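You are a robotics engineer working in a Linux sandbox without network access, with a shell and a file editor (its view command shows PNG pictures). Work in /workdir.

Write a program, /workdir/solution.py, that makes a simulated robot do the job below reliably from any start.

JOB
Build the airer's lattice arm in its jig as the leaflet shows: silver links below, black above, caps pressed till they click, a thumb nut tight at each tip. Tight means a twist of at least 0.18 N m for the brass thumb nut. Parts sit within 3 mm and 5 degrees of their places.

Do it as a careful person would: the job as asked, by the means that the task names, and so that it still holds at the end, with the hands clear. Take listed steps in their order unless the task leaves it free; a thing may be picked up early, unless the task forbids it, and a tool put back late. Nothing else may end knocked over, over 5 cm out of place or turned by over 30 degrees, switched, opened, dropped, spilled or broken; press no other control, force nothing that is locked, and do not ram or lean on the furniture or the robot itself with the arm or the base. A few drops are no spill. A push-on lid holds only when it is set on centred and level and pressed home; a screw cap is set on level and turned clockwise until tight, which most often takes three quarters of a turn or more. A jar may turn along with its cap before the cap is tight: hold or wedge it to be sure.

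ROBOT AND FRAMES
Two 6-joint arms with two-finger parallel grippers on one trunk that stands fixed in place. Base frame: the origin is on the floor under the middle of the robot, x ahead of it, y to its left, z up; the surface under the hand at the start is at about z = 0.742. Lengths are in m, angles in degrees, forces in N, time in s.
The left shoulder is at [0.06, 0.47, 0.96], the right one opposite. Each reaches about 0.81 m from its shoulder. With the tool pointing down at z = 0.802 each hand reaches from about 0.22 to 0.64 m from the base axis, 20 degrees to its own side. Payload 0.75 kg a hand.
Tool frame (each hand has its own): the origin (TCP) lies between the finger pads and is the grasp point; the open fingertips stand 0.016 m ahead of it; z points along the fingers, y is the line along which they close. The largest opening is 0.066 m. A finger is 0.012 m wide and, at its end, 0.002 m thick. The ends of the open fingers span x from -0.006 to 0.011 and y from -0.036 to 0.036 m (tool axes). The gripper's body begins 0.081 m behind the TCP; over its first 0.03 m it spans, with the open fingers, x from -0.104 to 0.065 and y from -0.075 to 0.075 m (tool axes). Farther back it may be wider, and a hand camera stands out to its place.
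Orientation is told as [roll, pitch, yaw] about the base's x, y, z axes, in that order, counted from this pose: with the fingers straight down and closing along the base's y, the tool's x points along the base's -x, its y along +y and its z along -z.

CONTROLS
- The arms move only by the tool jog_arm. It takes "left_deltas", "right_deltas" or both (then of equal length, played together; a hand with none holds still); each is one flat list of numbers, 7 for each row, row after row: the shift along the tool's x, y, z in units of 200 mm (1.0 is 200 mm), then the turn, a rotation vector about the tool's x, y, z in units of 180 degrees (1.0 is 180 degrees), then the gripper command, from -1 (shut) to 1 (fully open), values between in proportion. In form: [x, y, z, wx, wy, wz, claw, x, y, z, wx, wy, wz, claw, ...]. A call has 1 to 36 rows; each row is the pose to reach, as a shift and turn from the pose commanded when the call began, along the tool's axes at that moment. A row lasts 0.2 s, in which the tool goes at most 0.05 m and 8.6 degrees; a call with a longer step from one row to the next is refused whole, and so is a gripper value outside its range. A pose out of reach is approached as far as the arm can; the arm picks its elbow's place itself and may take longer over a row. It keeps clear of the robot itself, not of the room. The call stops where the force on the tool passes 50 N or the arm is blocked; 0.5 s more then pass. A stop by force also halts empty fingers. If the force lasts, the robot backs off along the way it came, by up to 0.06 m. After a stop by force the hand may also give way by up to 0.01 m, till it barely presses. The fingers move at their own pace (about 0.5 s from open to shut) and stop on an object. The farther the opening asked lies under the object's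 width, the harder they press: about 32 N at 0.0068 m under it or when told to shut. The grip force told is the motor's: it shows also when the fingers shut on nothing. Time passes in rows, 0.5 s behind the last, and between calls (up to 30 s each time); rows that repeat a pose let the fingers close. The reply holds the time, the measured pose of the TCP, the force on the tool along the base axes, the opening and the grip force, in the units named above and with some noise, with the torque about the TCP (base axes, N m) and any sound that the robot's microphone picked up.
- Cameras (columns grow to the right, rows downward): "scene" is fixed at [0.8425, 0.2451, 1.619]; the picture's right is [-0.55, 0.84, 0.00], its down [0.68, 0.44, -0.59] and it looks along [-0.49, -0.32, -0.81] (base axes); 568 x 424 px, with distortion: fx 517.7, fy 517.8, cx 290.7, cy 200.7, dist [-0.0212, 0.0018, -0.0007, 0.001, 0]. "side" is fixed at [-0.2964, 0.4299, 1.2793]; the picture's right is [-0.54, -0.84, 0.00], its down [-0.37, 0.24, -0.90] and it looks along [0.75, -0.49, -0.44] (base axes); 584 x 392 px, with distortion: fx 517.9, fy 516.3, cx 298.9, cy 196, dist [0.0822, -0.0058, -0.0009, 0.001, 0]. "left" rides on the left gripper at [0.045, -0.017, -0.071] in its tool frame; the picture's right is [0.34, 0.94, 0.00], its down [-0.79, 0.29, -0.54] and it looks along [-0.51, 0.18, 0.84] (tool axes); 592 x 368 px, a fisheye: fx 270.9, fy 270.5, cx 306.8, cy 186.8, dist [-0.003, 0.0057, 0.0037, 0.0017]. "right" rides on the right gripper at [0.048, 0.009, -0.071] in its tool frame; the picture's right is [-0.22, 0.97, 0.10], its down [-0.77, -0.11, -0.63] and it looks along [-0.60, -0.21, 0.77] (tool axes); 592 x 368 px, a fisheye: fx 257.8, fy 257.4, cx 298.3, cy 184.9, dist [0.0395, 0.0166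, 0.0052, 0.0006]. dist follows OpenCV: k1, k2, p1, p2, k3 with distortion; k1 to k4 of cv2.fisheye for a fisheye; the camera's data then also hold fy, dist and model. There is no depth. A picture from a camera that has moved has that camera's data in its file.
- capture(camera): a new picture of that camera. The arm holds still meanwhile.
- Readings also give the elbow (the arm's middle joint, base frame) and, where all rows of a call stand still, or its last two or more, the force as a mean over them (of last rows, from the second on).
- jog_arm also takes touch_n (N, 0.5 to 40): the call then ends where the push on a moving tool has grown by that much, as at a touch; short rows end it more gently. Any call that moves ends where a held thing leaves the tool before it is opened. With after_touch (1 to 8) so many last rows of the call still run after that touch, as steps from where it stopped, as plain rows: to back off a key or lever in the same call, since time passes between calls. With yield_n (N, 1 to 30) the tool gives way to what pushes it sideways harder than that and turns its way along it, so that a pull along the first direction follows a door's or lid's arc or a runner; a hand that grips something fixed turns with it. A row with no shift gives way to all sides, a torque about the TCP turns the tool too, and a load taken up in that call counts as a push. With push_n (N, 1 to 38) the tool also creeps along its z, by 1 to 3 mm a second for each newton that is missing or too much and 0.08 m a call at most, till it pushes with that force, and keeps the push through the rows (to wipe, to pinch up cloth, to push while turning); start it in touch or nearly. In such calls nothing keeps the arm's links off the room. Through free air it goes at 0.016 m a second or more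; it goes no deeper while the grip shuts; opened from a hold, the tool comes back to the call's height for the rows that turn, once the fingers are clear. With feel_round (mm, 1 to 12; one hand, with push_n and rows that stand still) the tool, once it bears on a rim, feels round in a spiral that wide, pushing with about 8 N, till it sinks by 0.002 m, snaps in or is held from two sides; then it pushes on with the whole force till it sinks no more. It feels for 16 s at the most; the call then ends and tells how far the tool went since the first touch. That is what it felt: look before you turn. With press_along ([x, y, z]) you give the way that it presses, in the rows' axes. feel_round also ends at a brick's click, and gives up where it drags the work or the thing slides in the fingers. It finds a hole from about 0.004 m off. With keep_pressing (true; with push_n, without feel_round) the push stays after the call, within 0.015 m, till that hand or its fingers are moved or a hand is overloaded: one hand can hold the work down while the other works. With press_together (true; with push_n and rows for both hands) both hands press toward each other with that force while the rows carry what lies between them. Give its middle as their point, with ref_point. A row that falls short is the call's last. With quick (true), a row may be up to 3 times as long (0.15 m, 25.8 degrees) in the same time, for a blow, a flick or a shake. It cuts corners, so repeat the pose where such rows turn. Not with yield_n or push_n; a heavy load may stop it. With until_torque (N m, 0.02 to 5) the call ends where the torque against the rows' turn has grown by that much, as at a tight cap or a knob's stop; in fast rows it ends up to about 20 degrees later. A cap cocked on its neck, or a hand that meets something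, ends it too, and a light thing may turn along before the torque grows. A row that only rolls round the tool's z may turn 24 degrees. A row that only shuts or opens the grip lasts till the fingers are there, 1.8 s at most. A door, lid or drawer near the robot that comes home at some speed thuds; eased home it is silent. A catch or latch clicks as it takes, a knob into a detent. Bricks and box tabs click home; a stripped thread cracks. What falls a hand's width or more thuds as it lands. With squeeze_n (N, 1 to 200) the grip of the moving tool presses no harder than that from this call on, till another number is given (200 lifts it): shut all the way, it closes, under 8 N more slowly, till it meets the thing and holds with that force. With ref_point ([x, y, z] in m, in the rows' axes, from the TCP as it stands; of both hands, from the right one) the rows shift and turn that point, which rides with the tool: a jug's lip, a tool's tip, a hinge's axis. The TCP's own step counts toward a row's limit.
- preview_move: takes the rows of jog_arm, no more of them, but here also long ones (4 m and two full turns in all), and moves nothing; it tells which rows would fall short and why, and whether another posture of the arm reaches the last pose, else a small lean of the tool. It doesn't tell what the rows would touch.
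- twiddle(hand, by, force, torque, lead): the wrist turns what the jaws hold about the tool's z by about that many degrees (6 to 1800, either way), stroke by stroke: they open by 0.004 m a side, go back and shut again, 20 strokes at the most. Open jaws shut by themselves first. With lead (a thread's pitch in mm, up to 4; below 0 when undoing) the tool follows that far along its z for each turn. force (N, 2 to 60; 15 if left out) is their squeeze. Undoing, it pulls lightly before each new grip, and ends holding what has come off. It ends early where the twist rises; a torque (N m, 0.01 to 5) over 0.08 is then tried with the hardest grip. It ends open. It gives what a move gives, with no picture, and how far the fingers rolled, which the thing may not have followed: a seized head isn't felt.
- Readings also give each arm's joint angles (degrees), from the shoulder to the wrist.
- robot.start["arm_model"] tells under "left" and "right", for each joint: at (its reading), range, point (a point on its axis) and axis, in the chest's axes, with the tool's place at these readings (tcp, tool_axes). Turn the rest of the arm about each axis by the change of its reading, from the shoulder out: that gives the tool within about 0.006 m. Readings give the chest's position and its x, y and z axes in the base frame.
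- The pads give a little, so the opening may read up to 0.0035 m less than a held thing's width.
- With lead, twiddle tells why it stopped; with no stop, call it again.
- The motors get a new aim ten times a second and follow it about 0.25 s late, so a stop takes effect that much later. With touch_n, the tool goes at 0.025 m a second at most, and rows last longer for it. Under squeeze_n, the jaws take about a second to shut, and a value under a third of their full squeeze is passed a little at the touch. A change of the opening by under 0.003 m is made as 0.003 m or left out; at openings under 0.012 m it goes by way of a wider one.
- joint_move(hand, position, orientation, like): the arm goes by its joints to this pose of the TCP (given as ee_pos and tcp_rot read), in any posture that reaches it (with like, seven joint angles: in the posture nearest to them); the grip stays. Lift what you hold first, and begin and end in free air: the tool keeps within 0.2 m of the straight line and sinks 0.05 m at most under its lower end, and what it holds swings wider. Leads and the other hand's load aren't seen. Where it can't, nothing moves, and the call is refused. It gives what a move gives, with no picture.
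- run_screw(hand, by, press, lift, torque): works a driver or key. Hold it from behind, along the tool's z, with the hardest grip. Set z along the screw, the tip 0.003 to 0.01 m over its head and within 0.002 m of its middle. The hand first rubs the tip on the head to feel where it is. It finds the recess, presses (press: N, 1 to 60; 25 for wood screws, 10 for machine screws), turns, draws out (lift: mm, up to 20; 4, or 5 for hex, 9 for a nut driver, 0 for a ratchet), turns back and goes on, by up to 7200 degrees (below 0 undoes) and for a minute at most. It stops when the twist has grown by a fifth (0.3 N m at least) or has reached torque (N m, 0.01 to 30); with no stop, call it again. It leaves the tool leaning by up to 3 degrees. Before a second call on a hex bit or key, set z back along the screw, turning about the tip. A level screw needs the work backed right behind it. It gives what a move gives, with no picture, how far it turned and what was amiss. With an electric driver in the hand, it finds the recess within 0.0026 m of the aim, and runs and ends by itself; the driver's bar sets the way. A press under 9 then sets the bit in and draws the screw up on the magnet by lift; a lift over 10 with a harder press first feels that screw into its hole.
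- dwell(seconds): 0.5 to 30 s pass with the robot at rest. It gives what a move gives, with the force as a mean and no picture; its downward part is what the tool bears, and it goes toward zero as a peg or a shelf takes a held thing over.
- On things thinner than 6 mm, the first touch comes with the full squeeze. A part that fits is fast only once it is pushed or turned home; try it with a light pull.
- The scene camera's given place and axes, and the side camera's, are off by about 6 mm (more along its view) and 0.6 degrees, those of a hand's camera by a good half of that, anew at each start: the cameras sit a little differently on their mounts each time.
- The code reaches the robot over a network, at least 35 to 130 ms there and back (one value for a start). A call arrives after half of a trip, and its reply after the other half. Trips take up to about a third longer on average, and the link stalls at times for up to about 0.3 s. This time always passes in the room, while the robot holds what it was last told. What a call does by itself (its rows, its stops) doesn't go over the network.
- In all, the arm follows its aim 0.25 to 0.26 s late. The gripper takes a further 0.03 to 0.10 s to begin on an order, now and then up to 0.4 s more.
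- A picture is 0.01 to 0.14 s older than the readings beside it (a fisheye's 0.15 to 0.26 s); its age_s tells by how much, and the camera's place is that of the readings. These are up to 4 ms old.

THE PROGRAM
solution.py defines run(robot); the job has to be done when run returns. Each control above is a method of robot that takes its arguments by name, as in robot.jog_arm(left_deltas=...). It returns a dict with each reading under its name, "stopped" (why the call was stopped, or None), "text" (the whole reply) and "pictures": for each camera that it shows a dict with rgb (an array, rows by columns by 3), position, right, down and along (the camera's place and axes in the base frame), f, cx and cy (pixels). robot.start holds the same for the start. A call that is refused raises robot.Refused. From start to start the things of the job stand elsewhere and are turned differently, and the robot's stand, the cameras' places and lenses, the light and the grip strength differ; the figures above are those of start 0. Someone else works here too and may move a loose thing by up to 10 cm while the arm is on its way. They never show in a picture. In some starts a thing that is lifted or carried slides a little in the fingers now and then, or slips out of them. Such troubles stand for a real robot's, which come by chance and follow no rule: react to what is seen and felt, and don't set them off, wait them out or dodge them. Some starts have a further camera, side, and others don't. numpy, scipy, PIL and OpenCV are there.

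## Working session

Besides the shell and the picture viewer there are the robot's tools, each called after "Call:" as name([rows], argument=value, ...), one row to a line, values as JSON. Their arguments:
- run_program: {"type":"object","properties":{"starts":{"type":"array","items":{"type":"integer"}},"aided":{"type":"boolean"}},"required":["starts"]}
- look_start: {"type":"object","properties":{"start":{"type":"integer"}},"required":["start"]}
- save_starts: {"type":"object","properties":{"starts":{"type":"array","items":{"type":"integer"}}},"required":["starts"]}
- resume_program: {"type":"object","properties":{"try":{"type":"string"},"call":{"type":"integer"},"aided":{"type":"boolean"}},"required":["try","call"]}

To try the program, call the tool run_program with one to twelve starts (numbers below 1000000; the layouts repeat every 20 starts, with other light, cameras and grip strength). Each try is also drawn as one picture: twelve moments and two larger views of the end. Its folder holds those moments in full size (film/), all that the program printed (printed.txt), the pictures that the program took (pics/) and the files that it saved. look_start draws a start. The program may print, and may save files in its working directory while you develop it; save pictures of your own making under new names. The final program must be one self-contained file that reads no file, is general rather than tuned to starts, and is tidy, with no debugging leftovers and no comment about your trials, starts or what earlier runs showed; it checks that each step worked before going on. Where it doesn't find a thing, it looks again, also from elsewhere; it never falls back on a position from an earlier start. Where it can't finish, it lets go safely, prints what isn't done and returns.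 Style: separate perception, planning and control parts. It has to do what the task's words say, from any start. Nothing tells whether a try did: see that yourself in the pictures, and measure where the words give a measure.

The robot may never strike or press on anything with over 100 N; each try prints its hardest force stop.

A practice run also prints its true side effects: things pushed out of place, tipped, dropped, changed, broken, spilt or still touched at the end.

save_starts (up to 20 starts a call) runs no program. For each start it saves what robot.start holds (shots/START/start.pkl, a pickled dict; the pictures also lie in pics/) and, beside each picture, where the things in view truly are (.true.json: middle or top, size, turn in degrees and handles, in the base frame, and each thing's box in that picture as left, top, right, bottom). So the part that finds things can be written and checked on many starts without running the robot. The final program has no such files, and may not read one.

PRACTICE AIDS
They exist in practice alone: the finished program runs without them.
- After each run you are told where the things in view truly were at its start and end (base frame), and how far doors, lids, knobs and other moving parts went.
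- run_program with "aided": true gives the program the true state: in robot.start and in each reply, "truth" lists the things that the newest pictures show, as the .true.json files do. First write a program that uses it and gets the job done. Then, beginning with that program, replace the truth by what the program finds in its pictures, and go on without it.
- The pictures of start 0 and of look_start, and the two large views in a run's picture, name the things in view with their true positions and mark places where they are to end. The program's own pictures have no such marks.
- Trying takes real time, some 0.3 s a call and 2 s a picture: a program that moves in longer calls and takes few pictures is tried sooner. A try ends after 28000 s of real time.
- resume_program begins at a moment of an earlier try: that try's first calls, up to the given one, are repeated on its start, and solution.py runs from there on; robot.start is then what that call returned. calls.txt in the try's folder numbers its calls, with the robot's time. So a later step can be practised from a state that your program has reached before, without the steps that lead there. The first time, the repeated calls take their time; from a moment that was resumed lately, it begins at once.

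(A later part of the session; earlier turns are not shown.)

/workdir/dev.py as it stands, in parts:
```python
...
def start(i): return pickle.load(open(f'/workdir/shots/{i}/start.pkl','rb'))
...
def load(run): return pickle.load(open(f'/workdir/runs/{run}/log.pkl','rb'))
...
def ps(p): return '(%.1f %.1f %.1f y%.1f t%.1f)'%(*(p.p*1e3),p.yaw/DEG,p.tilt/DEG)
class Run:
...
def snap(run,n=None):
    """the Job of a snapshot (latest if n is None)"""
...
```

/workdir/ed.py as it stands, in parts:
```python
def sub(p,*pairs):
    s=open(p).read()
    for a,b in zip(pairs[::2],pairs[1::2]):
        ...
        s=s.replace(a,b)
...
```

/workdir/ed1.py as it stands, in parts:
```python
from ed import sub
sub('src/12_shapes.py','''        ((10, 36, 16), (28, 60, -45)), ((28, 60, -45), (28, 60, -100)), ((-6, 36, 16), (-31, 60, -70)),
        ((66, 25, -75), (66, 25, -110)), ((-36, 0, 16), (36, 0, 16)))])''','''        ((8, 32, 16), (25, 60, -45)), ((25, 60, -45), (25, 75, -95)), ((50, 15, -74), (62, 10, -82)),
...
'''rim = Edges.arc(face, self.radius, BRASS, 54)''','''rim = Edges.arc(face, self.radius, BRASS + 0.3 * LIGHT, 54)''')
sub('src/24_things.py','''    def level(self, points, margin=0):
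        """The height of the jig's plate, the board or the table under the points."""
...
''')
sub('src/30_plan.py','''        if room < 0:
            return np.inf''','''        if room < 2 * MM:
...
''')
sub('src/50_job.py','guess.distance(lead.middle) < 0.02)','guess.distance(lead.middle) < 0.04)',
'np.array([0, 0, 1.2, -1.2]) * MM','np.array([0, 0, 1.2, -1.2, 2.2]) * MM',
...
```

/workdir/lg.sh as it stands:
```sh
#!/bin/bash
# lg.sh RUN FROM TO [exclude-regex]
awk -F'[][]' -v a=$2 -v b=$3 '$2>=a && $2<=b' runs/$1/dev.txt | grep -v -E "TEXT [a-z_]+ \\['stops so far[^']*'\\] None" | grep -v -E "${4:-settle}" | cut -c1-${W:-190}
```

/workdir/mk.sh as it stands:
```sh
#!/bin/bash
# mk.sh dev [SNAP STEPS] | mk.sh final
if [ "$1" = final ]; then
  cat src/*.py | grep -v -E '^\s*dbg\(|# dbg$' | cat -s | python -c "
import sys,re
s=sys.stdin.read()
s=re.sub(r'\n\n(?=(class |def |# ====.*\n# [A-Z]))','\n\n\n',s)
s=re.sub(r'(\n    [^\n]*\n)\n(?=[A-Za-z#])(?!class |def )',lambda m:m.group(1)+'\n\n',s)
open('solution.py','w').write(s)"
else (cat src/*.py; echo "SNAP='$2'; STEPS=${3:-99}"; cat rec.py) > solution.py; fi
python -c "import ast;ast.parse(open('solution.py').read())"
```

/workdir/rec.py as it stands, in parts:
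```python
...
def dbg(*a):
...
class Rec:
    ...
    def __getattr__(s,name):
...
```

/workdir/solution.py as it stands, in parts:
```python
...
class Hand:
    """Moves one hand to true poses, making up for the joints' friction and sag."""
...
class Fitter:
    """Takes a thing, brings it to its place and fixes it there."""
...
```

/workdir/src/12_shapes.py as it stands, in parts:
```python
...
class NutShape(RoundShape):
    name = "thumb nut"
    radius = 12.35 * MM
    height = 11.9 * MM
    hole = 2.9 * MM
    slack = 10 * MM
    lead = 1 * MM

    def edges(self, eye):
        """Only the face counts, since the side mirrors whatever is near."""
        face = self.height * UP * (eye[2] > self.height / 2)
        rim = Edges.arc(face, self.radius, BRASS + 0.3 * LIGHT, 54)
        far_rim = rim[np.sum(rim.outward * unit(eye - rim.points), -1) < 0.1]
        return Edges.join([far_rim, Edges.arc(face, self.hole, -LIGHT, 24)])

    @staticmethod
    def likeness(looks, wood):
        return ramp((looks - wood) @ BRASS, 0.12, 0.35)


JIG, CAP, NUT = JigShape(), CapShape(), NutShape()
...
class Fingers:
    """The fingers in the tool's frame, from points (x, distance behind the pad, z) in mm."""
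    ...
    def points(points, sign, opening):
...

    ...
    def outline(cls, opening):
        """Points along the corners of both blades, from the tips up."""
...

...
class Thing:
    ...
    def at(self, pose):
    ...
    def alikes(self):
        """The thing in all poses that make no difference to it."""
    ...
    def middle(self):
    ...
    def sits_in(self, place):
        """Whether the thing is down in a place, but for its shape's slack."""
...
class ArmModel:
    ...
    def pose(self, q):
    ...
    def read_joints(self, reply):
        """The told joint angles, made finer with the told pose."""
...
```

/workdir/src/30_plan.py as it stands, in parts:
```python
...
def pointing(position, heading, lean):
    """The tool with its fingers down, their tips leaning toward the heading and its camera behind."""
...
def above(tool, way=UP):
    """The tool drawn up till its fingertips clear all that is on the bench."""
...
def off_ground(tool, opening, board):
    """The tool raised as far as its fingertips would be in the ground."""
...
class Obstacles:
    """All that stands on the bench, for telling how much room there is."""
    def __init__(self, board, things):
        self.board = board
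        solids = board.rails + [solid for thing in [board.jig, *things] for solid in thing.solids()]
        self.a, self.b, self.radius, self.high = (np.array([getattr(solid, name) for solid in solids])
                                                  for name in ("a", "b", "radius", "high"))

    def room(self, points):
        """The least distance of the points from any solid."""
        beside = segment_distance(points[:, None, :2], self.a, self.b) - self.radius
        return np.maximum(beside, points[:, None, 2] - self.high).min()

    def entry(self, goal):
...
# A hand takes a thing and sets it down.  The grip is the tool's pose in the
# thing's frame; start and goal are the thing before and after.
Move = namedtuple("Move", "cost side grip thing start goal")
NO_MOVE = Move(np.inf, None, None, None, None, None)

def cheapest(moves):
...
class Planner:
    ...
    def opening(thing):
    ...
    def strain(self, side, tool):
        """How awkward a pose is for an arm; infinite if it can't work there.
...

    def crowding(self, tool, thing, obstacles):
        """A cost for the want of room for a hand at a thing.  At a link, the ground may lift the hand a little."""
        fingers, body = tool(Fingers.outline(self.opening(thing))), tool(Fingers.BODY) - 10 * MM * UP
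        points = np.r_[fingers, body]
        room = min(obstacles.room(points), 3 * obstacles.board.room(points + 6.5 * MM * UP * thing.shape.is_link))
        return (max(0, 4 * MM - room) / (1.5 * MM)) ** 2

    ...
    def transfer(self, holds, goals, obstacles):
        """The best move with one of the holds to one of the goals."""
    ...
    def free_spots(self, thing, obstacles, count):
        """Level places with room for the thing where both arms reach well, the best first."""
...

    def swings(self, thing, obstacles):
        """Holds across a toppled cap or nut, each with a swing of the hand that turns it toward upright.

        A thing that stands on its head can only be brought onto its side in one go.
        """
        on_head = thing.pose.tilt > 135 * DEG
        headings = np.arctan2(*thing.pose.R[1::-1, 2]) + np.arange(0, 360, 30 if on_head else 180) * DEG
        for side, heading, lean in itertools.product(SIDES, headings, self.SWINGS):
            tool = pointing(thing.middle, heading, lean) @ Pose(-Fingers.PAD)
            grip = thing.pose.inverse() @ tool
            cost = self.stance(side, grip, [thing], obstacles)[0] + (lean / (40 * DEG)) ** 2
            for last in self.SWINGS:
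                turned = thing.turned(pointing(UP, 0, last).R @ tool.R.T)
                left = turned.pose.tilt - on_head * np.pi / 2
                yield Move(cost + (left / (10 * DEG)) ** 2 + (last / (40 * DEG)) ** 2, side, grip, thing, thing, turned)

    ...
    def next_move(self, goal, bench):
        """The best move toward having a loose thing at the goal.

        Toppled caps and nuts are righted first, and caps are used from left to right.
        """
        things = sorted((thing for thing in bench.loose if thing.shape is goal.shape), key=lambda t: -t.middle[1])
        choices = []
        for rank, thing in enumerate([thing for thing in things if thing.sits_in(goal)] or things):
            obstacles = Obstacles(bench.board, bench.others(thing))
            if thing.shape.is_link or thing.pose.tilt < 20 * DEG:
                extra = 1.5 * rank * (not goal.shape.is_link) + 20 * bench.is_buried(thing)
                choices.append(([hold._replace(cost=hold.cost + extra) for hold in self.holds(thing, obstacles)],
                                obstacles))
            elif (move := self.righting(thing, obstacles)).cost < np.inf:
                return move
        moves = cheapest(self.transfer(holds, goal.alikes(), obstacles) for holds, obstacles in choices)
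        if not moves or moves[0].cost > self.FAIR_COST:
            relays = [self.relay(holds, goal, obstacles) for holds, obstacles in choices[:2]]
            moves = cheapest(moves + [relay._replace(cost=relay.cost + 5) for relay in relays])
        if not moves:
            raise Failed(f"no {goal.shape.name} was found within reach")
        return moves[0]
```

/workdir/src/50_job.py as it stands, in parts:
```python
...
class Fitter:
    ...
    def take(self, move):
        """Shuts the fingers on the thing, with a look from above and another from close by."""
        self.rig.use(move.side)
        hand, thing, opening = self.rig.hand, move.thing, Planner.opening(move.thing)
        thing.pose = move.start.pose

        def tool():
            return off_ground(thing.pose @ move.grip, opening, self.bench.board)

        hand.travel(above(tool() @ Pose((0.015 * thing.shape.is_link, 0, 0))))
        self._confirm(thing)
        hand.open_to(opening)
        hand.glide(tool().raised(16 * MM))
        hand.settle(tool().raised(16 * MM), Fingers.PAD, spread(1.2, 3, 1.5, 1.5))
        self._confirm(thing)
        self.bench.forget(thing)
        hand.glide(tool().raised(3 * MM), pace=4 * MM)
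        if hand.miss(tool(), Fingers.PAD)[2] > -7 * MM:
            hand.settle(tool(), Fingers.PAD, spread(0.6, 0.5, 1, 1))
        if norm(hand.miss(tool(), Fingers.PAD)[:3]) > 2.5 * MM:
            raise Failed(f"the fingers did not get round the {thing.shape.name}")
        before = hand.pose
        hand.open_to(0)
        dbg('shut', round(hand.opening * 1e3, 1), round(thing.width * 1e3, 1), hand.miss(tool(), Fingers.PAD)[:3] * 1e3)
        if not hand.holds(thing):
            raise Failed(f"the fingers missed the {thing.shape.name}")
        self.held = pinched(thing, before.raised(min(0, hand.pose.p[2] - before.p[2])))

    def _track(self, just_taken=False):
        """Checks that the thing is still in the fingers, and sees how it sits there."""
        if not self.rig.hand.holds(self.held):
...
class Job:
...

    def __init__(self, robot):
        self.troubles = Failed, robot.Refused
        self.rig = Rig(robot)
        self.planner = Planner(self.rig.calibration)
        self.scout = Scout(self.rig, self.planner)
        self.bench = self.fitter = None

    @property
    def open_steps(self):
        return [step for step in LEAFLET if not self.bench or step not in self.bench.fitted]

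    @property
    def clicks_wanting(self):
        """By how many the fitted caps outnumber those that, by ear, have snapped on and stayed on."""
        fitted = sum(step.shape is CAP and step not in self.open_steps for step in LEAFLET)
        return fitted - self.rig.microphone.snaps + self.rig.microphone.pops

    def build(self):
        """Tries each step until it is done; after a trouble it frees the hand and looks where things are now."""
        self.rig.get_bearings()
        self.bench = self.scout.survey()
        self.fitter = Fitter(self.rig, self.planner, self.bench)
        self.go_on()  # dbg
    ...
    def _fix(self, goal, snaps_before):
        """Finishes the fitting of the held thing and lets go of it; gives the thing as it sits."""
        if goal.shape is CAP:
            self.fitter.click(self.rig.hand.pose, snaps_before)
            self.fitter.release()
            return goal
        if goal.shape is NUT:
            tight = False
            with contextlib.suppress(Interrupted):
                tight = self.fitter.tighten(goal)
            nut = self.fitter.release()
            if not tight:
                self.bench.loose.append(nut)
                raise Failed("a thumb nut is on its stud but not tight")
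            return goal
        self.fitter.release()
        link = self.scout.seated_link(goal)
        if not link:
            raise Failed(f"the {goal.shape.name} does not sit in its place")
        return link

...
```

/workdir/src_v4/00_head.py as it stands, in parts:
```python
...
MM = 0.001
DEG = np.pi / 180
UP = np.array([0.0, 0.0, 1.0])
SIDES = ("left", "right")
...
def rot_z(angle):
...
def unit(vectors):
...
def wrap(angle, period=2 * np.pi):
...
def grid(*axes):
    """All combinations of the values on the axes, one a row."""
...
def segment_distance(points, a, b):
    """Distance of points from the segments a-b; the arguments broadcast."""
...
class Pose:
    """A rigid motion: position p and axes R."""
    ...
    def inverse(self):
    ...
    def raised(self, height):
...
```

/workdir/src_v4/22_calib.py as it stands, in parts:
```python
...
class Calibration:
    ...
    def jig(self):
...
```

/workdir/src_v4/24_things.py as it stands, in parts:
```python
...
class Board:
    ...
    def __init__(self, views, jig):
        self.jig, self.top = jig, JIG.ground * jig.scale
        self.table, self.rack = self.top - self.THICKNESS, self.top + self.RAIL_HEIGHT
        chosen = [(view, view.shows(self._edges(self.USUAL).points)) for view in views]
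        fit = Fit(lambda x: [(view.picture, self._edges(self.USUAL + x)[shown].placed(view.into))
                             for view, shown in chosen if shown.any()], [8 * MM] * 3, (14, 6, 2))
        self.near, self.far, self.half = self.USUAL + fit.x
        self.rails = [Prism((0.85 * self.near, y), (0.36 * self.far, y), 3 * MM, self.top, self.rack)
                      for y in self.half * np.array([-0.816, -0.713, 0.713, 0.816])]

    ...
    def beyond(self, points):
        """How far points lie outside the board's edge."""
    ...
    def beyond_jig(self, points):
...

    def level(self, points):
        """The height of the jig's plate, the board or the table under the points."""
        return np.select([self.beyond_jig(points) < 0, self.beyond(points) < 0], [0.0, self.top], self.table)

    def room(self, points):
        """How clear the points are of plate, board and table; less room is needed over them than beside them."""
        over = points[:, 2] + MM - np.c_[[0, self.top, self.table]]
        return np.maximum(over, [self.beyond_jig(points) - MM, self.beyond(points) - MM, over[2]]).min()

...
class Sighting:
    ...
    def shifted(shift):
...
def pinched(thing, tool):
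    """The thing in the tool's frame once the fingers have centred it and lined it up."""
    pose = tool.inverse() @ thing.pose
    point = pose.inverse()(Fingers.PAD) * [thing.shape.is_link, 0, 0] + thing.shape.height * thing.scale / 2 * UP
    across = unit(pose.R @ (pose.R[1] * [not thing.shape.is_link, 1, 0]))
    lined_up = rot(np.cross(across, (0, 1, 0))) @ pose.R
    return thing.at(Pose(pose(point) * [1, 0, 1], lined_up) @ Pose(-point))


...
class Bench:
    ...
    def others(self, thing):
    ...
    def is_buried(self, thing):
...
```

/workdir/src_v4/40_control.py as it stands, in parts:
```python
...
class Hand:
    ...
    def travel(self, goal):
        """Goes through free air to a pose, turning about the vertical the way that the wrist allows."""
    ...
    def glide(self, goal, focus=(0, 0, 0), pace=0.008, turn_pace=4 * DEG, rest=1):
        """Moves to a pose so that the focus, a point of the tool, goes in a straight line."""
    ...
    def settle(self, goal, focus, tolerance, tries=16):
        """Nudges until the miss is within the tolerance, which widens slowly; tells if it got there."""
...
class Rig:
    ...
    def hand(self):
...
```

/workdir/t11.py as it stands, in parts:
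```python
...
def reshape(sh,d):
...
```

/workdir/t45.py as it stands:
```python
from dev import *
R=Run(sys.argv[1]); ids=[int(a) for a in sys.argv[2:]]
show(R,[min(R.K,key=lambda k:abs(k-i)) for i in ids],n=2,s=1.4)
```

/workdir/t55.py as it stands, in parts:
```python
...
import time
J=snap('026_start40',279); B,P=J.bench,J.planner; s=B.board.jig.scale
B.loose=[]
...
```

```bash
cd /workdir && grep -n "stripe" src/*.py && python - <<'E'
from ed import sub
sub('src/12_shapes.py','''    slack = 10 * MM
''','''    slack = 12 * MM
''')
sub('src/24_things.py','''        self.jig, self.top = jig, JIG.ground * jig.scale
''','''        self.jig, self.top = jig, JIG.ground * jig.scale
''','''    def level(self, points):
        """The height of the jig's plate, the board or the table under the points."""
        return np.select([self.beyond_jig(points) < 0, self.beyond(points) < 0], [0.0, self.top], self.table)
''','''    @property
    def levels(self):
        """The heights of the jig's plate, the board and the table."""
        return [JIG.stripe_top * self.jig.scale, self.top, self.table]

    def level(self, points):
        return np.select([self.beyond_jig(points) < 0, self.beyond(points) < 0, True], self.levels)
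''','np.c_[[0, self.top, self.table]]','np.c_[self.levels]',
'''    across = unit(pose.R @ (pose.R[1] * [not thing.shape.is_link, 1, 0]))
''','''    by_faces = abs(pose.R[1, 2]) > 0.7
    across = unit(pose.R @ (pose.R[1] * (UP if by_faces else [not thing.shape.is_link, 1, 0])))
''')
sub('src/30_plan.py','''        self.a, self.b, self.radius, self.high = (np.array([getattr(solid, name) for solid in solids])
                                                  for name in ("a", "b", "radius", "high"))

    def room(self, points):
        """The least distance of the points from any solid."""
        beside = segment_distance(points[:, None, :2], self.a, self.b) - self.radius
        return np.maximum(beside, points[:, None, 2] - self.high).min()
''','''        self.a, self.b, self.radius, self.low, self.high = (np.array([getattr(solid, name) for solid in solids])
                                                            for name in ("a", "b", "radius", "low", "high"))

    def room(self, points, beneath=False):
        """The least distance of the points from any solid: beside it, over it or, if that is allowed, beneath it."""
        heights = points[:, None, 2]
        beside = segment_distance(points[:, None, :2], self.a, self.b) - self.radius
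        return np.max([beside, heights - self.high, self.low - heights][:2 + beneath], 0).min()
''','''# thing's frame; start and goal are the thing before and after.
Move = namedtuple("Move", "cost side grip thing start goal")
''','''# thing's frame; start and goal are the thing before and after.  The hand may
# come down and lift a little aside, to reach under a link.
Move = namedtuple("Move", "cost side grip thing start goal aside", defaults=[np.zeros(3)])
''','''    def crowding(self, tool, thing, obstacles):
''','''    def crowding(self, tool, thing, obstacles, beneath=False):
''','''        room = min(obstacles.room(points), 3 * obstacles.board.room(points + 6.5 * MM * UP * thing.shape.is_link))
''','''        room = min(obstacles.room(points, beneath),
                   3 * obstacles.board.room(points + 6.5 * MM * UP * thing.shape.is_link))
''')
s=open('src/30_plan.py').read()
a=s.index('    def swings('); b=s.index('        moves = cheapest(self.transfer(holds, goal.alikes()')
s=s[:a]+'''    def odd_holds(self, thing, bench, obstacles):
        """The ways to hold a cap or nut however it lies: across it, or a cap by its faces."""
        headings = np.arctan2(*thing.pose.R[1::-1, 2]) + np.arange(0, 360, 15) * DEG
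        for heading, lean, slide in grid(headings, self.SWINGS, [0, 12 * MM]):
            tool, aside = pointing(thing.middle, heading, lean) @ Pose(-Fingers.PAD), -slide * rot_z(heading)[:, 0]
            slant = abs(tool.R[:, 1] @ thing.pose.R[:, 2])
            if slant < 0.2 or slant > 0.98 and thing.shape is CAP:
                cost = (self.crowding(tool.shifted(aside), thing, obstacles) + self.crowding(tool, thing, obstacles, True)
                        + 20 * bench.is_buried(thing.at(thing.pose.shifted(aside)))
                        + (lean / (40 * DEG)) ** 2 + slide / (4 * MM))
                for side in SIDES:
                    yield Move(cost + self.strain(side, tool), side, thing.pose.inverse() @ tool, *[thing] * 3, aside)

    def swings(self, hold):
        """The hold with swings of the hand that turn the thing toward upright, or from its head onto its side."""
        thing = hold.thing
        for lean in self.SWINGS:
            turned = thing.turned(pointing(UP, 0, lean).R @ (thing.pose @ hold.grip).R.T)
            left = turned.pose.tilt - (thing.pose.tilt > 135 * DEG) * np.pi / 2
            cost = min((left / (10 * DEG)) ** 2, 20) + (lean / (40 * DEG)) ** 2
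            yield hold._replace(cost=hold.cost + cost, goal=turned)

    def rescue(self, thing, bench, obstacles):
        """The best move that sets a toppled or hemmed-in cap or nut on a free spot, as upright as may be."""
        best, holds = NO_MOVE, cheapest(self.odd_holds(thing, bench, obstacles))
        swings = cheapest(swing for hold in holds for swing in self.swings(hold))[:16]
        for (cost, spot), swing in itertools.product(self.free_spots(thing, obstacles, 24), swings):
            if cost + swing.cost < best.cost:
                shift = np.r_[(spot.middle - swing.goal.middle)[:2], spot.bottom - swing.goal.bottom]
                goal = swing.goal.at(swing.goal.pose.shifted(shift))
                may_roll = goal.pose.tilt > 45 * DEG
                goals = [turned for heading in range(0, 360, 18) for turned in [goal.turned(rot_z(heading * DEG))]
                         if not may_roll or abs(turned.pose.R[1, 2]) < 0.25]
                move = self.transfer([swing._replace(cost=cost + swing.cost)], goals, obstacles)
                best = min(best, move, key=lambda move: move.cost)
        return best

    def next_move(self, goal, bench):
        """The best move toward having a loose thing at the goal.

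        Toppled and hemmed-in caps and nuts are seen to first, and caps are used from left to right.
        """
        things = sorted((thing for thing in bench.loose if thing.shape is goal.shape), key=lambda t: -t.middle[1])
        in_place, is_link, choices = [thing for thing in things if thing.sits_in(goal)], goal.shape.is_link, []
        for rank, thing in enumerate(in_place or things):
            obstacles, buried = Obstacles(bench.board, bench.others(thing)), 20 * bench.is_buried(thing)
            holds = self.holds(thing, obstacles) if is_link or thing.pose.tilt < 20 * DEG else []
            cost = (holds or [NO_MOVE])[0].cost + buried
            if cost > self.FAIR_COST and not (is_link or in_place):
                if (move := self.rescue(thing, bench, obstacles)).cost < cost:
                    return move
            extra = buried + 1.5 * rank * (not is_link)
            choices.append(([hold._replace(cost=hold.cost + extra) for hold in holds], obstacles))
'''+s[b:]
open('src/30_plan.py','w').write(s)
sub('src/50_job.py','''        def tool():
            return off_ground(thing.pose @ move.grip, opening, self.bench.board)

        hand.travel(above(tool() @ Pose((0.015 * thing.shape.is_link, 0, 0))))
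''','''        def tool():
            return off_ground(thing.pose @ move.grip, opening, self.bench.board)

        def over(height):
            return tool().shifted(move.aside).raised(height)

        hand.travel(above(over(0) @ Pose((0.015 * thing.shape.is_link, 0, 0))))
''','hand.glide(tool().raised(16 * MM))','hand.glide(over(16 * MM))','hand.settle(tool().raised(16 * MM),','hand.settle(over(16 * MM),','hand.glide(tool().raised(3 * MM),','hand.glide(over(3 * MM),',
'''before.p[2])))
''','''before.p[2])))
        if move.aside.any():
            hand.glide(over(2 * MM), pace=4 * MM)
''')
E
cat > t56.py <<'E'
from dev import *
import time
hl=lambda t:(round(wrap(t.yaw+np.pi)/DEG),round(-np.arcsin(t.R[2,0])/DEG))
def rep(J,t):
    B,P=J.bench,J.planner; O=Obstacles(B.board,B.others(t)); t0=time.time()
    h=(P.holds(t,O) or [NO_MOVE])[0]; m=P.rescue(t,B,O)
    print(t.shape.name,ps(t.pose),'hold',round(h.cost,1),B.is_buried(t),'rescue',round(m.cost,1),m.side,*((hl(m.start.pose@m.grip),hl(m.goal.pose@m.grip),m.aside*1e3,ps(m.goal.pose),'room',round(1e3*O.room((m.start.pose@m.grip)(Fingers.outline(P.opening(t))),m.aside.any()),1)) if m.side else ()),round(time.time()-t0,1),'s')
J=snap('026_start40',279)
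for t in J.bench.loose: rep(J,t)
J=snap('023_start12',850); t=max(J.bench.loose,key=lambda t:t.middle[1])
R=Run('023_start12'); k=[x for x in R.K[884]['things'] if x[0]=='thumb nut' and x[1][1]>0][0]; t.pose=Pose(k[1],k[2]); rep(J,t)
t.pose=Pose((-.0253,.1789,.0013)); rep(J,t)
J=snap('023_start12',1122); rep(J,J.bench.loose[0])
E
python t56.py; python t22.py 020_start11 020_start12 020_start13 020_start15 020_start35
```

```text
src/12_shapes.py:89:    stripe_top = 1.26 * MM
src/12_shapes.py:95:        self.stripes = [Prism(a, b, 4.11 * MM, 0, self.stripe_top) for a, b in spans(SILVER_SEATS)]
src/12_shapes.py:100:                shift = 4.11 * MM * out + self.stripe_top * UP
src/22_calib.py:259:        """Notes the colour cast, which shows on the jig's white stripes."""
src/22_calib.py:261:        points = self.calibration.jig.point(points + JIG.stripe_top * UP)
cap (-75.9 93.4 -7.0 y-3.1 t0.0) hold 4.4 False rescue 15.6 left (4, 10) (-54, 10) [-11.98  -0.74  -0.  ] (-113.9 64.0 -6.3 y-60.7 t0.0) room 10.7 1.7 s
cap (-85.0 43.6 1.0 y-45.6 t96.3) hold inf False rescue 20.5 left (-1, 10) (0, 0) [-0.  0. -0.] (-111.8 52.0 4.2 y-20.9 t106.3) room 15.2 0.5 s
cap (-45.4 -47.7 1.3 y-6.0 t0.0) hold 0.0 False rescue 0.0 right (45, 0) (54, 0) [-0. -0. -0.] (-137.9 -20.0 -6.3 y3.3 t0.0) room 7.8 1.7 s
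cap (1.7 -101.3 0.9 y3.2 t0.0) hold 3.0 False rescue 4.2 right (-89, -20) (0, -20) [-0.  0. -0.] (-137.9 -20.0 -6.3 y92.3 t0.0) room 2.3 1.7 s
cap (-95.1 -4.1 6.9 y-177.6 t180.0) hold inf False rescue 7.4 left (-45, 40) (-180, -30) [-0.  0. -0.] (-95.7 4.0 4.8 y72.7 t110.0) room 8.8 1.8 s
thumb nut (-28.1 -171.9 1.3 y-122.9 t0.0) hold 0.1 False rescue 0.0 right (39, 0) (54, 0) [-0. -0. -0.] (-121.9 -32.0 -6.3 y-108.2 t0.0) room 3.9 1.4 s
cap (-114.7 -88.8 1.1 y123.1 t87.8) hold 4028.0 False rescue 6.4 right (150, 40) (126, -30) [ 0. -0. -0.] (-139.0 -18.5 -4.0 y124.8 t17.8) room 24.3 0.5 s
cap (-6.4 -0.8 0.9 y-0.6 t0.0) hold 1.7 False rescue 2.3 right (45, 10) (72, 10) [-0. -0. -0.] (-137.9 64.0 -6.3 y26.8 t0.0) room 2.6 1.6 s
cap (22.9 112.5 0.8 y-5.4 t0.0) hold 17.6 False rescue 15.2 left (-2, 30) (-72, 30) [-11.99   0.35  -0.  ] (-137.9 -20.0 -6.3 y-75.8 t0.0) room -0.3 1.6 s
thumb nut (-59.2 179.7 1.2 y126.2 t0.0) hold 0.0 False rescue 0.0 left (-40, 0) (-54, 0) [-0.  0. -0.] (-105.9 76.0 -6.3 y112.0 t0.0) room 24.2 1.5 s
thumb nut (-25.4 178.9 5.2 y-166.5 t26.7) hold 1.1 False rescue 9.7 left (-41, 20) (-54, -10) [-9.08  7.84 -0.  ] (-122.8 51.9 -5.0 y179.8 t7.8) room 0.4 0.5 s
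thumb nut (-25.3 178.9 1.3 y0.0 t0.0) hold 30.0 True rescue 12.7 left (-30, 0) (-54, 0) [-10.39   6.    -0.  ] (-105.9 40.0 -6.8 y-24.0 t0.0) room -0.7 1.4 s
thumb nut (-25.3 178.9 1.7 y3.9 t4.3) hold 30.3 True rescue 18.9 left (-35, 20) (-72, 10) [-9.89  6.8  -0.  ] (-122.2 -31.4 -5.5 y-33.4 t5.9) room -1.8 1.4 s

== 020_start11 l4 l1 l6~ r1 l1 r0 r0 r3 r0 l3 l1 r1 r1 r0 r2 r2 r8 l7~ 
    thumb nut (0, 3) head,lean (175, 0) (0, 40) (-164.3 199.8 -9.3 y-1.1 t50.2) (-112.5 29.1 -3.0 y-177.3 t14.7) near -160 strain 1.0 crowd 1.0
l3 r0 13 s

== 020_start12 l2 l0 l6~ r1 l1 r2 r0 r6~ l1 r0 l14~ 
    cap (1, 2) head,lean (0, 20) (-126, -30) (-169.7 65.0 -11.2 y25.8 t84.3) (-108.1 72.9 -2.4 y-122.6 t34.3) near -162 strain 1.2 crowd 0.0
l0 l0 l1 l4 r1 r1 r1 r0 l0 r0 15 s

== 020_start13 l3 l1 l7~ r1 l1 r1 r0 r7~ l1 r0 r17~ 
    cap (1, 2) head,lean (0, 20) (126, -30) (-173.2 -161.5 -11.2 y-109.0 t88.4) (-135.9 -40.8 -1.8 y-48.0 t38.4) near -166 strain 1.2 crowd 0.0
l2 l0 l2 r2 r0 r0 r0 r0 l0 r0 16 s

== 020_start15 l3 l0 l6~ r1 l1 r2 r0 r6~ l1 r4 r7~ 
    cap (1, 2) head,lean (79, -30) (0, 40) (-189.0 -157.3 -4.6 y-180.0 t180.0) (-102.7 52.0 5.2 y94.0 t110.0) near -160 strain 0.0 crowd 0.0
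l13~ 
    cap (1, 2) head,lean (0, -20) (-72, 40) (-103.1 52.0 1.1 y90.0 t90.0) (-97.4 -16.8 -2.9 y8.0 t30.0) near -160 strain 1.9 crowd 0.0
l2 l0 l2 r3 r1 r0 r0 r0 l0 r0 18 s

== 020_start35 l3 l0 l7~ r1 l1 r2 r1 r7~ l1 r6 r7~ 
    cap (1, 2) head,lean (149, 40) (144, -30) (-212.3 -142.1 -10.6 y-166.6 t86.9) (-129.7 -18.9 -4.5 y147.2 t16.9) near -160 strain 1.7 crowd 0.0
l2 l0 l3 r5 r2 r2 r2 r5 l0 r0 18 s
```

```bash
cd /workdir && cat >> rec.py <<'E'
if globals().get('DROP'):
    _rng=None; _armed=[False]; _bring=Fitter.bring; _travel=Hand.travel; _count=Counter()
    def _b(s,goal,snug):
        global _rng
        _rng=_rng or np.random.default_rng(int(abs(Rec.log[0][2]['left_ee_pos'][0])*1e4))
        key=(goal.shape.name,*np.round(goal.middle[:2],2)); _armed[0]=snug and not _count[key] and _rng.random()<DROP; _count[key]+=1
        try: return _bring(s,goal,snug)
        finally: _armed[0]=False
    def _t(s,goal):
        if _armed[0]: _armed[0]='go'
        return _travel(s,goal)
    def _jog(s,**k):
        if _armed[0]=='go':
            _armed[0]=False; key=next(iter(k)); r=np.reshape(k[key],(-1,7)); n=int(_rng.uniform(.3,.85)*(len(r)-4))
            r[n:n+3,6]=2*(Rec.log[-1][2][key[:-7]+'_gripper_width']+.012)/.066-1; k[key]=r.ravel().tolist(); dbg('INJECTED DROP at row',n,'of',len(r)); print(len(Rec.log),'injected drop')
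        return Rec.__getattr__(s,'jog_arm')(**k)
    Fitter.bring=_b; Hand.travel=_t; Rec.jog_arm=_jog
E
sed -i "s/STEPS=\${3:-99}\"/STEPS=\${3:-99}; DROP=\${4:-0}\"/" mk.sh; ./mk.sh dev /workdir/runs/023_start40/snap402.pkl 99 1; grep -n "^SNAP" solution.py; awk 'length>120 {print FILENAME": "FNR}' src/*.py
```

```text
2286:SNAP='/workdir/runs/023_start40/snap402.pkl'; STEPS=99; DROP=1
src/24_things.py: 197
src/24_things.py: 257
src/24_things.py: 276
src/24_things.py: 299
src/30_plan.py: 246
src/40_control.py: 83
src/40_control.py: 230
src/50_job.py: 288
src/50_job.py: 326
```

Call:
resume_program(try="023_start40", call=402, aided=false)

```text
start 40: the program ran to its end; ended at 2525 s after 1238 calls; force stops 0; side effects: none; picture: runs/027_start40/film.png
truly, at the start (base frame, m): long silver link middle [0.459, 0.272, 0.773], turned 99.0 degrees; long silver link middle [0.427, 0.278, 0.773], turned 100.0 degrees; short silver link middle [0.371, 0.269, 0.775], turned 57.0 degrees; short silver link middle [0.318, 0.275, 0.775], turned -93.0 degrees; long black link middle [0.49, -0.329, 0.769], turned 99.0 degrees; long black link middle [0.442, -0.324, 0.769], turned 92.0 degrees; short black link middle [0.396, -0.327, 0.769], turned -69.0 degrees; short black link middle [0.346, -0.328, 0.769], turned -104.0 degrees; red pivot cap middle [0.305, 0.079, 0.759], turned -165.0 degrees; red pivot cap middle [0.272, -0.043, 0.748], turned 62.0 degrees; red pivot cap middle [0.309, -0.051, 0.759], turned -50.0 degrees; red pivot cap middle [0.323, -0.123, 0.759], turned -29.0 degrees; red pivot cap middle [0.342, 0.038, 0.759], turned 68.0 degrees; red pivot cap middle [0.366, 0.013, 0.759], turned 56.0 degrees; brass thumb nut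 middle [0.29, 0.167, 0.759], turned 177.0 degrees; red pivot cap middle [0.344, -0.063, 0.759], turned -175.0 degrees
truly, at the end (base frame, m): long silver link middle [0.461, -0.083, 0.78], turned 132.0 degrees; long silver link middle [0.457, 0.03, 0.78], turned 132.0 degrees; short silver link middle [0.477, 0.117, 0.781], turned -47.0 degrees; short silver link middle [0.441, -0.17, 0.781], turned 131.0 degrees; long black link middle [0.461, -0.083, 0.78], turned 52.0 degrees; long black link middle [0.457, 0.031, 0.78], turned 52.0 degrees; short black link middle [0.429, 0.115, 0.78], turned -127.0 degrees; short black link middle [0.488, -0.168, 0.78], turned -129.0 degrees; red pivot cap middle [0.502, 0.09, 0.789], turned 157.0 degrees; red pivot cap middle [0.507, -0.024, 0.789], turned 18.0 degrees; red pivot cap middle [0.411, -0.028, 0.789], turned -53.0 degrees; red pivot cap middle [0.416, -0.142, 0.789], turned -39.0 degrees; red pivot cap middle [0.406, 0.085, 0.789], turned -59.0 degrees; red pivot cap middle [0.457, 0.03, 0.789], turned 36.0 degrees; brass thumb nut middle [0.452, 0.144, 0.788], turned -166.0 degrees; red pivot cap middle [0.461, -0.083, 0.789], turned -179.0 degrees
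15 injected drop
16 the cap slipped out of the fingers
95 injected drop
96 the cap slipped out of the fingers
185 injected drop
186 the cap slipped out of the fingers
254 injected drop
255 the cap slipped out of the fingers
316 injected drop
317 the cap slipped out of the fingers
386 injected drop
387 the cap slipped out of the fingers
464 injected drop
465 the cap slipped out of the fingers
558 injected drop
559 the cap slipped out of the fingers
673 injected drop
674 the thumb nut slipped out of the fingers
725 a thumb nut is on its stud but not tight
1014 injected drop
1015 the thumb nut slipped out of the fingers
1045 the right hand was stopped: stopped in row 15 (right hand): the held thing left the tool; the commanded pose is now the measured one
```

```bash
cd /workdir; ./lg.sh 027_start40 0 3000 'settle|look|sink|track|shut|confirm|press|wind|identify|follow|NUT' | cut -c1-170 | head -150
```

```text
[0] SNAP 8
[0] === PLAN cap left 1.3 lean 10 [ 1.23  0.   19.31] True (-147.4 110.5 -6.5 y-60.0 t0.0) (48.6 114.0 21.5 y-75.0 t0.0)
[14] INJECTED DROP at row 4 of 13
[16] !!! TROUBLE the cap slipped out of the fingers
[29]   colour 0.73 (-109.6 113.5 -6.9 y4.0 t0.0)
[29] === PLAN cap left 1.3 lean 10 [ 1.23  0.   19.31] True (-109.6 113.5 -6.9 y-56.0 t0.0) (48.6 114.0 21.5 y-90.0 t0.0)
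[62] left 1.0 entry 10.7
[69] TEXT jog_arm ['heard: snap'] None
[73] SNAP 9
[73] === PLAN cap left 0.3 lean 0 [ 3.5  0.  18.1] True (-111.4 68.8 -6.5 y-60.0 t0.0) (-47.2 114.3 21.5 y-120.0 t0.0)
[94] INJECTED DROP at row 9 of 17
[96] !!! TROUBLE the cap slipped out of the fingers
[111]   colour 0.69 (-123.5 95.5 -6.5 y-0.1 t0.0)
[111] === PLAN cap left 0.5 lean 0 [ 3.5  0.  18.1] True (-123.5 95.5 -6.5 y-60.1 t0.0) (-47.2 114.3 21.5 y-135.0 t0.0)
[137] left 1.8 entry 10.5
[150] === STAMP left 0.1 lean 5 (-47.2 114.3 21.5 y-45.0 t0.0)
[162] TEXT jog_arm ['heard: snap'] None
[166] SNAP 10
[166] === PLAN cap left 2.1 lean 10 [ 1.23  0.   19.31] True (-88.5 42.3 -6.5 y-60.0 t0.0) (0.7 57.1 21.5 y-45.0 t0.0)
[184] INJECTED DROP at row 2 of 8
[186] !!! TROUBLE the cap slipped out of the fingers
[199]   colour 0.67 (-81.1 42.2 -6.3 y-0.8 t0.0)
[199] === PLAN cap left 2.3 lean 10 [ 1.23  0.   19.31] True (-81.1 42.2 -6.3 y-15.8 t0.0) (0.7 57.1 21.5 y-30.0 t0.0)
[230] left 0.9 entry 10.5
[236] TEXT jog_arm ['heard: snap'] None
[240] SNAP 11
[240] === PLAN cap right 3.2 lean 20 [-1.32  0.   20.02] True (-184.1 -10.5 -17.9 y169.9 t0.0) (48.3 -0.2 21.5 y45.0 t0.0)
[253] INJECTED DROP at row 12 of 29
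[255] !!! TROUBLE the cap slipped out of the fingers
[268]   colour 0.85 (-106.3 -7.5 -6.2 y-0.9 t0.0)
[268] === PLAN cap right 3.0 lean 25 [-2.67  0.   20.17] True (-106.3 -7.5 -6.2 y59.1 t0.0) (48.3 -0.2 21.5 y60.0 t0.0)
[292] left 2.0 entry 10.5
[296] TEXT jog_arm ['heard: snap'] None
[300] SNAP 12
[300] === PLAN cap right 0.3 lean 5 [ 2.41  0.   18.77] True (-148.0 -19.7 -6.4 y60.0 t0.0) (-47.1 0.3 21.5 y45.0 t0.0)
[315] INJECTED DROP at row 2 of 9
[317] !!! TROUBLE the cap slipped out of the fingers
[334]   colour 0.72 (-143.2 -18.1 -6.0 y-1.4 t0.0)
[334] === PLAN cap right 0.4 lean 5 [ 2.41  0.   18.77] True (-143.2 -18.1 -6.0 y58.6 t0.0) (-47.1 0.3 21.5 y60.0 t0.0)
[363] left 2.0 entry 10.5
[367] TEXT jog_arm ['heard: snap'] None
[371] SNAP 13
[371] === PLAN cap right 0.2 lean 5 [ 2.41  0.   18.77] True (-113.7 -32.8 -6.5 y60.0 t0.0) (0.6 -57.1 21.5 y45.0 t0.0)
[385] INJECTED DROP at row 3 of 9
[387] !!! TROUBLE the cap slipped out of the fingers
[400]   colour 0.68 (-88.9 -38.6 -6.4 y-8.5 t0.0)
[400] === PLAN cap right 0.6 lean 10 [ 1.23  0.   19.31] True (-88.9 -38.6 -6.4 y51.5 t0.0) (0.6 -57.1 21.5 y60.0 t0.0)
[425] left 1.7 entry 10.5
[435] === STAMP right 0.2 lean 5 (0.6 -57.1 21.5 y45.0 t0.0)
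[447] TEXT jog_arm ['heard: snap'] None
[451] SNAP 14
[451] === PLAN cap right 0.2 lean 5 [ 2.41  0.   18.77] True (-105.4 -66.6 -6.6 y60.0 t0.0) (48.6 -114.3 21.5 y45.0 t0.0)
[463] INJECTED DROP at row 2 of 11
[465] !!! TROUBLE the cap slipped out of the fingers
[481]   colour 0.87 (-98.9 -71.7 -6.4 y-4.6 t0.0)
[481] === PLAN cap right 0.5 lean 10 [ 1.23  0.   19.31] True (-98.9 -71.7 -6.4 y55.4 t0.0) (48.6 -114.3 21.5 y60.0 t0.0)
[513] left 1.6 entry 10.6
[523] === STAMP right 0.3 lean 5 (48.6 -114.3 21.5 y45.0 t0.0)
[535] TEXT jog_arm ['heard: snap'] None
[539] SNAP 15
[539] === PLAN cap right 0.0 lean 0 [ 3.5  0.  18.1] True (-136.9 -91.4 -6.4 y60.0 t0.0) (-47.1 -113.9 21.5 y45.0 t0.0)
[557] INJECTED DROP at row 3 of 8
[559] !!! TROUBLE the cap slipped out of the fingers
[573]   colour 0.7 (-113.2 -100.5 -6.5 y-2.0 t0.0)
[573] === PLAN cap right 0.3 lean 5 [ 2.41  0.   18.77] True (-113.2 -100.5 -6.5 y58.0 t0.0) (-47.1 -113.9 21.5 y60.0 t0.0)
[605] left 10.1 entry 10.4
[626] left 0.0 entry 10.4
[636] === STAMP right 0.1 lean 5 (-47.1 -113.9 21.5 y45.0 t0.0)
[652] TEXT jog_arm ['heard: snap'] None
[656] SNAP 16
[656] === PLAN thumb nut left 0.2 lean 0 [ 3.5  0.  19.1] True (-159.3 198.1 -6.2 y-60.0 t0.0) (0.3 171.4 21.5 y-45.0 t0.0)
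[672] INJECTED DROP at row 3 of 11
[674] !!! TROUBLE the thumb nut slipped out of the fingers
[691]   colour 1.0 (-151.5 231.3 -8.2 y-1.1 t0.0)
[691] === PLAN thumb nut left 0.2 lean 0 [ 3.5  0.  19.1] True (-151.5 231.3 -8.2 y-46.1 t0.0) (0.3 171.4 21.5 y15.0 t0.0)
[717] left 11.6 entry 13.2
[725] !!! TROUBLE a thumb nut is on its stud but not tight
[732] GONE thumb nut (6.0 169.1 30.6 y108.3 t9.0) False
[738]   colour 1.0 (64.3 166.4 -1.9 y3.9 t0.0)
[738] === PLAN thumb nut left 0.6 lean 0 [ 3.5  0.  19.1] True (64.3 166.4 -1.9 y-41.1 t0.0) (0.3 171.4 21.5 y15.0 t0.0)
[765] left 5.7 entry 13.2
[996] SNAP 17
[996] === PLAN thumb nut right 0.0 lean 0 [ 3.5  0.  19.1] True (-138.2 -174.1 -6.5 y45.0 t0.0) (1.0 -171.1 21.5 y30.0 t0.0)
[1013] INJECTED DROP at row 4 of 10
[1015] !!! TROUBLE the thumb nut slipped out of the fingers
[1032]   colour 0.99 (-118.5 -185.1 -9.1 y-2.4 t8.4)
[1032] === PLAN thumb nut right 1.6 lean 0 [ 3.5  0.  19.1] True (-118.5 -185.1 -9.1 y117.3 t8.4) (1.0 -171.1 21.5 y60.0 t0.0)
[1045] TEXT jog_arm ['stopped in row 15 (right hand): the held thing left the tool; the commanded pose is now the measured one'] stopped in row 15 (right hand): the held 
[1045] !!! TROUBLE the right hand was stopped: stopped in row 15 (right hand): the held thing left the tool; the commanded pose is now the measured one
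[1059]   colour 0.98 (-26.7 -170.0 1.3 y-0.8 t0.0)
[1059] === PLAN thumb nut right 3.4 lean 0 [ 3.5  0.  19.1] True (-26.7 -170.0 1.3 y44.2 t0.0) (1.0 -171.1 21.5 y60.0 t0.0)
[1107] left 7.6 entry 13.0
[1238] cpu 47.315287262
```

```bash
cd /workdir && python - <<'E'
from dev import *
for run,i,side in(('023_start12',867,'left'),('027_start40',1045,'right'),('020_start11',102,'left')):
    L=load(run); J=snap(run,i); cal=J.rig.calibration
    for k in range(i-2,i+1):
        n,a,r=L[k]
        if side+'_ee_pos' in r: print(run,k,n,len(a.get(side+'_deltas',[]))//7,ps(cal.tool(side,cal.arms[side].read_joints(r))),r[side+'_force'],r[side+'_gripper_width'],r['time_s'])
E
./lg.sh 027_start40 674 800 'settle|sink|wind' | cut -c1-220;./lg.sh 027_start40 1015 1046 'settle|sink|wind' | cut -c1-220; python t45.py 027_start40 686 689 691 1027 1030 1032
```

```text
023_start12 866 jog_arm 8 (-107.4 168.3 66.7 y120.1 t179.7) [0.1, 0.7, -4.5] 0.0246 1288.4
023_start12 867 jog_arm 9 (1.4 181.7 65.2 y135.1 t179.9) [-2.7, 1.9, -0.6] 0.0 1290.9
027_start40 1044 jog_arm 8 (-119.3 -184.5 67.0 y-62.3 t171.7) [-1.4, -1.1, -4.5] 0.0234 2226.8
027_start40 1045 jog_arm 16 (0.5 -173.0 66.3 y-120.4 t159.1) [0.2, -0.7, -0.2] 0.0 2230.6
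020_start11 101 jog_arm 7 (-37.7 336.5 67.1 y89.9 t170.3) [-1.5, 0.2, -5.4] 0.0137 225.0
020_start11 102 jog_arm 20 (-32.2 218.3 67.0 y109.0 t170.2) [-3.3, 2.4, -0.2] 0.0 228.1
[674] !!! TROUBLE the thumb nut slipped out of the fingers
[680] look left True 128 0.99 [-0.12 -0.06 -0.17] [-0.01  0.03 -0.01]
[682] look left True 122 0.89 [ 0.07  0.11 -0.12] [ 0.03 -0.01 -0.  ]
[684] look left True 191 0.91 [-0.28  0.    0.15] [0.   0.   0.02]
[684] follow thumb nut (-152.0 232.0 -6.3 y0.0 t0.0) 0.59
[686] look left True 115 0.97 [ 0.11  0.04 -0.02] [0.01 0.01 0.01]
[688] look left True 68 0.99 [0.12 0.31 0.11] [0.05 0.03 0.04]
[691] look left True 81 0.99 [-0.41  0.1  -0.02] [ 0.03  0.05 -0.06]
[691] identify thumb nut [(94, 0.73, '(-151.8 231.0 -8.8 y-2.0 t2.5)'), (94, 0.76, '(-152.4 231.3 -8.8 y-1.1 t8.9)'), (92, 0.72, '(-151.5 231.3 -8.2 y-1.1 t0.0)')]
[691]   colour 1.0 (-151.5 231.3 -8.2 y-1.1 t0.0)
[691] === PLAN thumb nut left 0.2 lean 0 [ 3.5  0.  19.1] True (-151.5 231.3 -8.2 y-46.1 t0.0) (0.3 171.4 21.5 y15.0 t0.0)
[693] look left True 103 0.98 [ 0.21  0.09 -0.05] [0.02 0.03 0.03]
[693] confirm thumb nut 35 0.74 [-0.08  0.06 -0.47] [ 0.03  0.17 -0.  ] [-0.  0.  0.] 1.0
[697] look left True 51 0.96 [ 0.39 -0.12  0.38] [-0.03 -0.05  0.01]
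[697] confirm thumb nut 36 0.71 [ 0.07 -0.13  0.04] [0.25 0.03 0.  ] [ 0. -0.  0.] 1.0
[702] shut 22.8 24.5 [ 0.42 -0.13  0.4 ]
[704] look left False 51 0.96 [ 0. -0. -0.] [ 0. -0. -0.]
[704] track 18 0.51 [-0.58  0.04 -0.  ] | slid 25 0.74 [-0.02  0.11 -1.64] [ 0.    9.16 -0.  ] SLID
[708] look left True 63 1.0 [-0.63 -0.06 -0.17] [-0.01  0.09  0.02]
[708] track 24 0.71 [-0.   -0.09 -0.  ] | slid 25 0.74 [ 0.03  0.04 -0.01] [-0.    0.78  0.  ] 
[717] left 11.6 entry 13.2
[721] look left True 59 0.91 [-0.22  0.13 -0.14] [0.01 0.02 0.02]
[721] NUT (-0.2 170.8 25.5 y-0.0 t0.1) (0.3 171.4 21.5 y15.0 t0.0) 6 0.12
[725] !!! TROUBLE a thumb nut is on its stud but not tight
[732] look left True 124 0.95 [ 0.01 -0.06 -0.13] [-0.01  0.01  0.  ]
[732] GONE thumb nut (6.0 169.1 30.6 y108.3 t9.0) False
[732] follow thumb nut (70.0 164.0 -6.3 y0.0 t0.0) 0.6
[734] look left True 238 0.97 [-0.02  0.1  -0.04] [-0.02 -0.01 -0.02]
[736] look left True 91 0.97 [-0.75 -0.22 -0.21] [-0.04  0.12 -0.09]
[738] look left True 61 0.9 [ 0.27 -0.11 -0.09] [-0.03 -0.07  0.02]
[738] identify thumb nut [(102, 0.78, '(64.1 166.2 -1.8 y3.9 t2.8)'), (102, 0.78, '(64.1 166.2 -1.8 y3.9 t2.8)'), (97, 0.75, '(64.3 166.4 -1.9 y3.9 t0.0)')]
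[738]   colour 1.0 (64.3 166.4 -1.9 y3.9 t0.0)
[738] === PLAN thumb nut left 0.6 lean 0 [ 3.5  0.  19.1] True (64.3 166.4 -1.9 y-41.1 t0.0) (0.3 171.4 21.5 y15.0 t0.0)
[740] look left True 85 0.97 [ 0.04 -0.09  0.02] [-0.02  0.   -0.04]
[740] confirm thumb nut 39 0.81 [ 0.03 -0.02  0.03] [ 0.13 -0.06  0.  ] [ 0. -0. -0.] 1.0
[743] look left True 54 0.93 [ 0.08 -0.1  -0.12] [-0.01 -0.02  0.01]
[743] confirm thumb nut 39 0.75 [-0.12  0.08  0.02] [0.03 0.04 0.  ] [0. 0. 0.] 1.0
[750] shut 23.4 24.5 [-0.48  0.34 -1.23]
[752] look left True 56 0.92 [-0.11 -0.23 -0.14] [-0.04  0.01 -0.01]
[752] track 18 0.51 [ 1.32  0.03 -0.  ] | slid 26 0.76 [ 1.55  0.13 -1.18] [ 0.   9.7 -0. ] SLID
[756] look left True 66 1.0 [-0.12 -0.04 -0.04] [-0.01  0.01  0.01]
[756] track 25 0.74 [ 0.04 -0.17 -0.  ] | slid 24 0.71 [ 0.38  0.05 -0.52] [-0.    0.55  0.  ] 
[765] left 5.7 entry 13.2
[769] look left True 63 0.98 [0.19 0.5  0.  ] [ 0.08 -0.05  0.04]
[769] NUT (0.7 171.2 25.7 y0.0 t0.0) (0.3 171.4 21.5 y15.0 t0.0) 38 0.72
[781] look left True 71 0.99 [ 0.02  0.42 -0.27] [ 0.1  -0.05  0.1 ]
[781] NUT (0.2 170.9 25.0 y0.0 t0.1) (0.3 171.4 21.5 y15.0 t0.0) 37 0.71
[1015] !!! TROUBLE the thumb nut slipped out of the fingers
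[1021] look right True 166 0.99 [-0.12  0.04  0.01] [-0.01  0.03 -0.01]
[1023] look right True 136 0.97 [-0.11 -0.73 -0.2 ] [-0.16  0.03 -0.02]
[1025] look right True 138 1.0 [-0.15  0.35  0.06] [ 0.09  0.03 -0.  ]
[1025] follow thumb nut (-114.0 -184.0 -6.3 y0.0 t0.0) 0.28
[1027] look right True 169 0.97 [-0.06 -0.09 -0.08] [-0.01  0.05  0.01]
[1029] look right True 142 0.99 [-0.21  0.36  0.06] [ 0.06 -0.   -0.03]
[1032] look right True 49 1.0 [-0.03  0.34 -0.48] [0.08 0.06 0.02]
[1032] identify thumb nut [(106, 0.78, '(-118.5 -185.1 -9.1 y-2.4 t8.4)'), (106, 0.78, '(-118.5 -185.1 -9.1 y-2.4 t8.4)'), (76, 0.56, '(-117.7 -186.4 -7.7 y-2.4 t0.0)')]
[1032]   colour 0.99 (-118.5 -185.1 -9.1 y-2.4 t8.4)
[1032] === PLAN thumb nut right 1.6 lean 0 [ 3.5  0.  19.1] True (-118.5 -185.1 -9.1 y117.3 t8.4) (1.0 -171.1 21.5 y60.0 t0.0)
[1035] look right True 125 1.0 [-0.46  0.37  0.25] [0.07 0.01 0.03]
[1035] confirm thumb nut 36 0.71 [0.03 0.1  0.06] [-0.85  0.55  0.  ] [-0.   -0.   -0.01] 0.61
[1038] look right True 107 0.99 [-0.4   0.39 -0.15] [0.02 0.02 0.06]
[1038] confirm thumb nut 31 0.58 [ 0.78 -0.45  0.12] [-0.33  0.06  0.  ] [-0.   -0.   -0.02] 0.72
[1041] shut 23.4 24.5 [ 0.03 -0.06  0.17]
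[1043] look right True 108 0.94 [-0.16  0.54 -0.03] [0.05 0.01 0.03]
[1043] track 17 0.46 [ 0.87 -0.05 -0.  ] | slid 20 0.59 [-0.39 -0.08 -0.17] [-0.  21.1  0. ] SLID
[1045] TEXT jog_arm ['stopped in row 15 (right hand): the held thing left the tool; the commanded pose is now the measured one'] stopped in row 15 (right hand): the held thing left the tool;
[1045] !!! TROUBLE the right hand was stopped: stopped in row 15 (right hand): the held thing left the tool; the commanded pose is now the measured one
```

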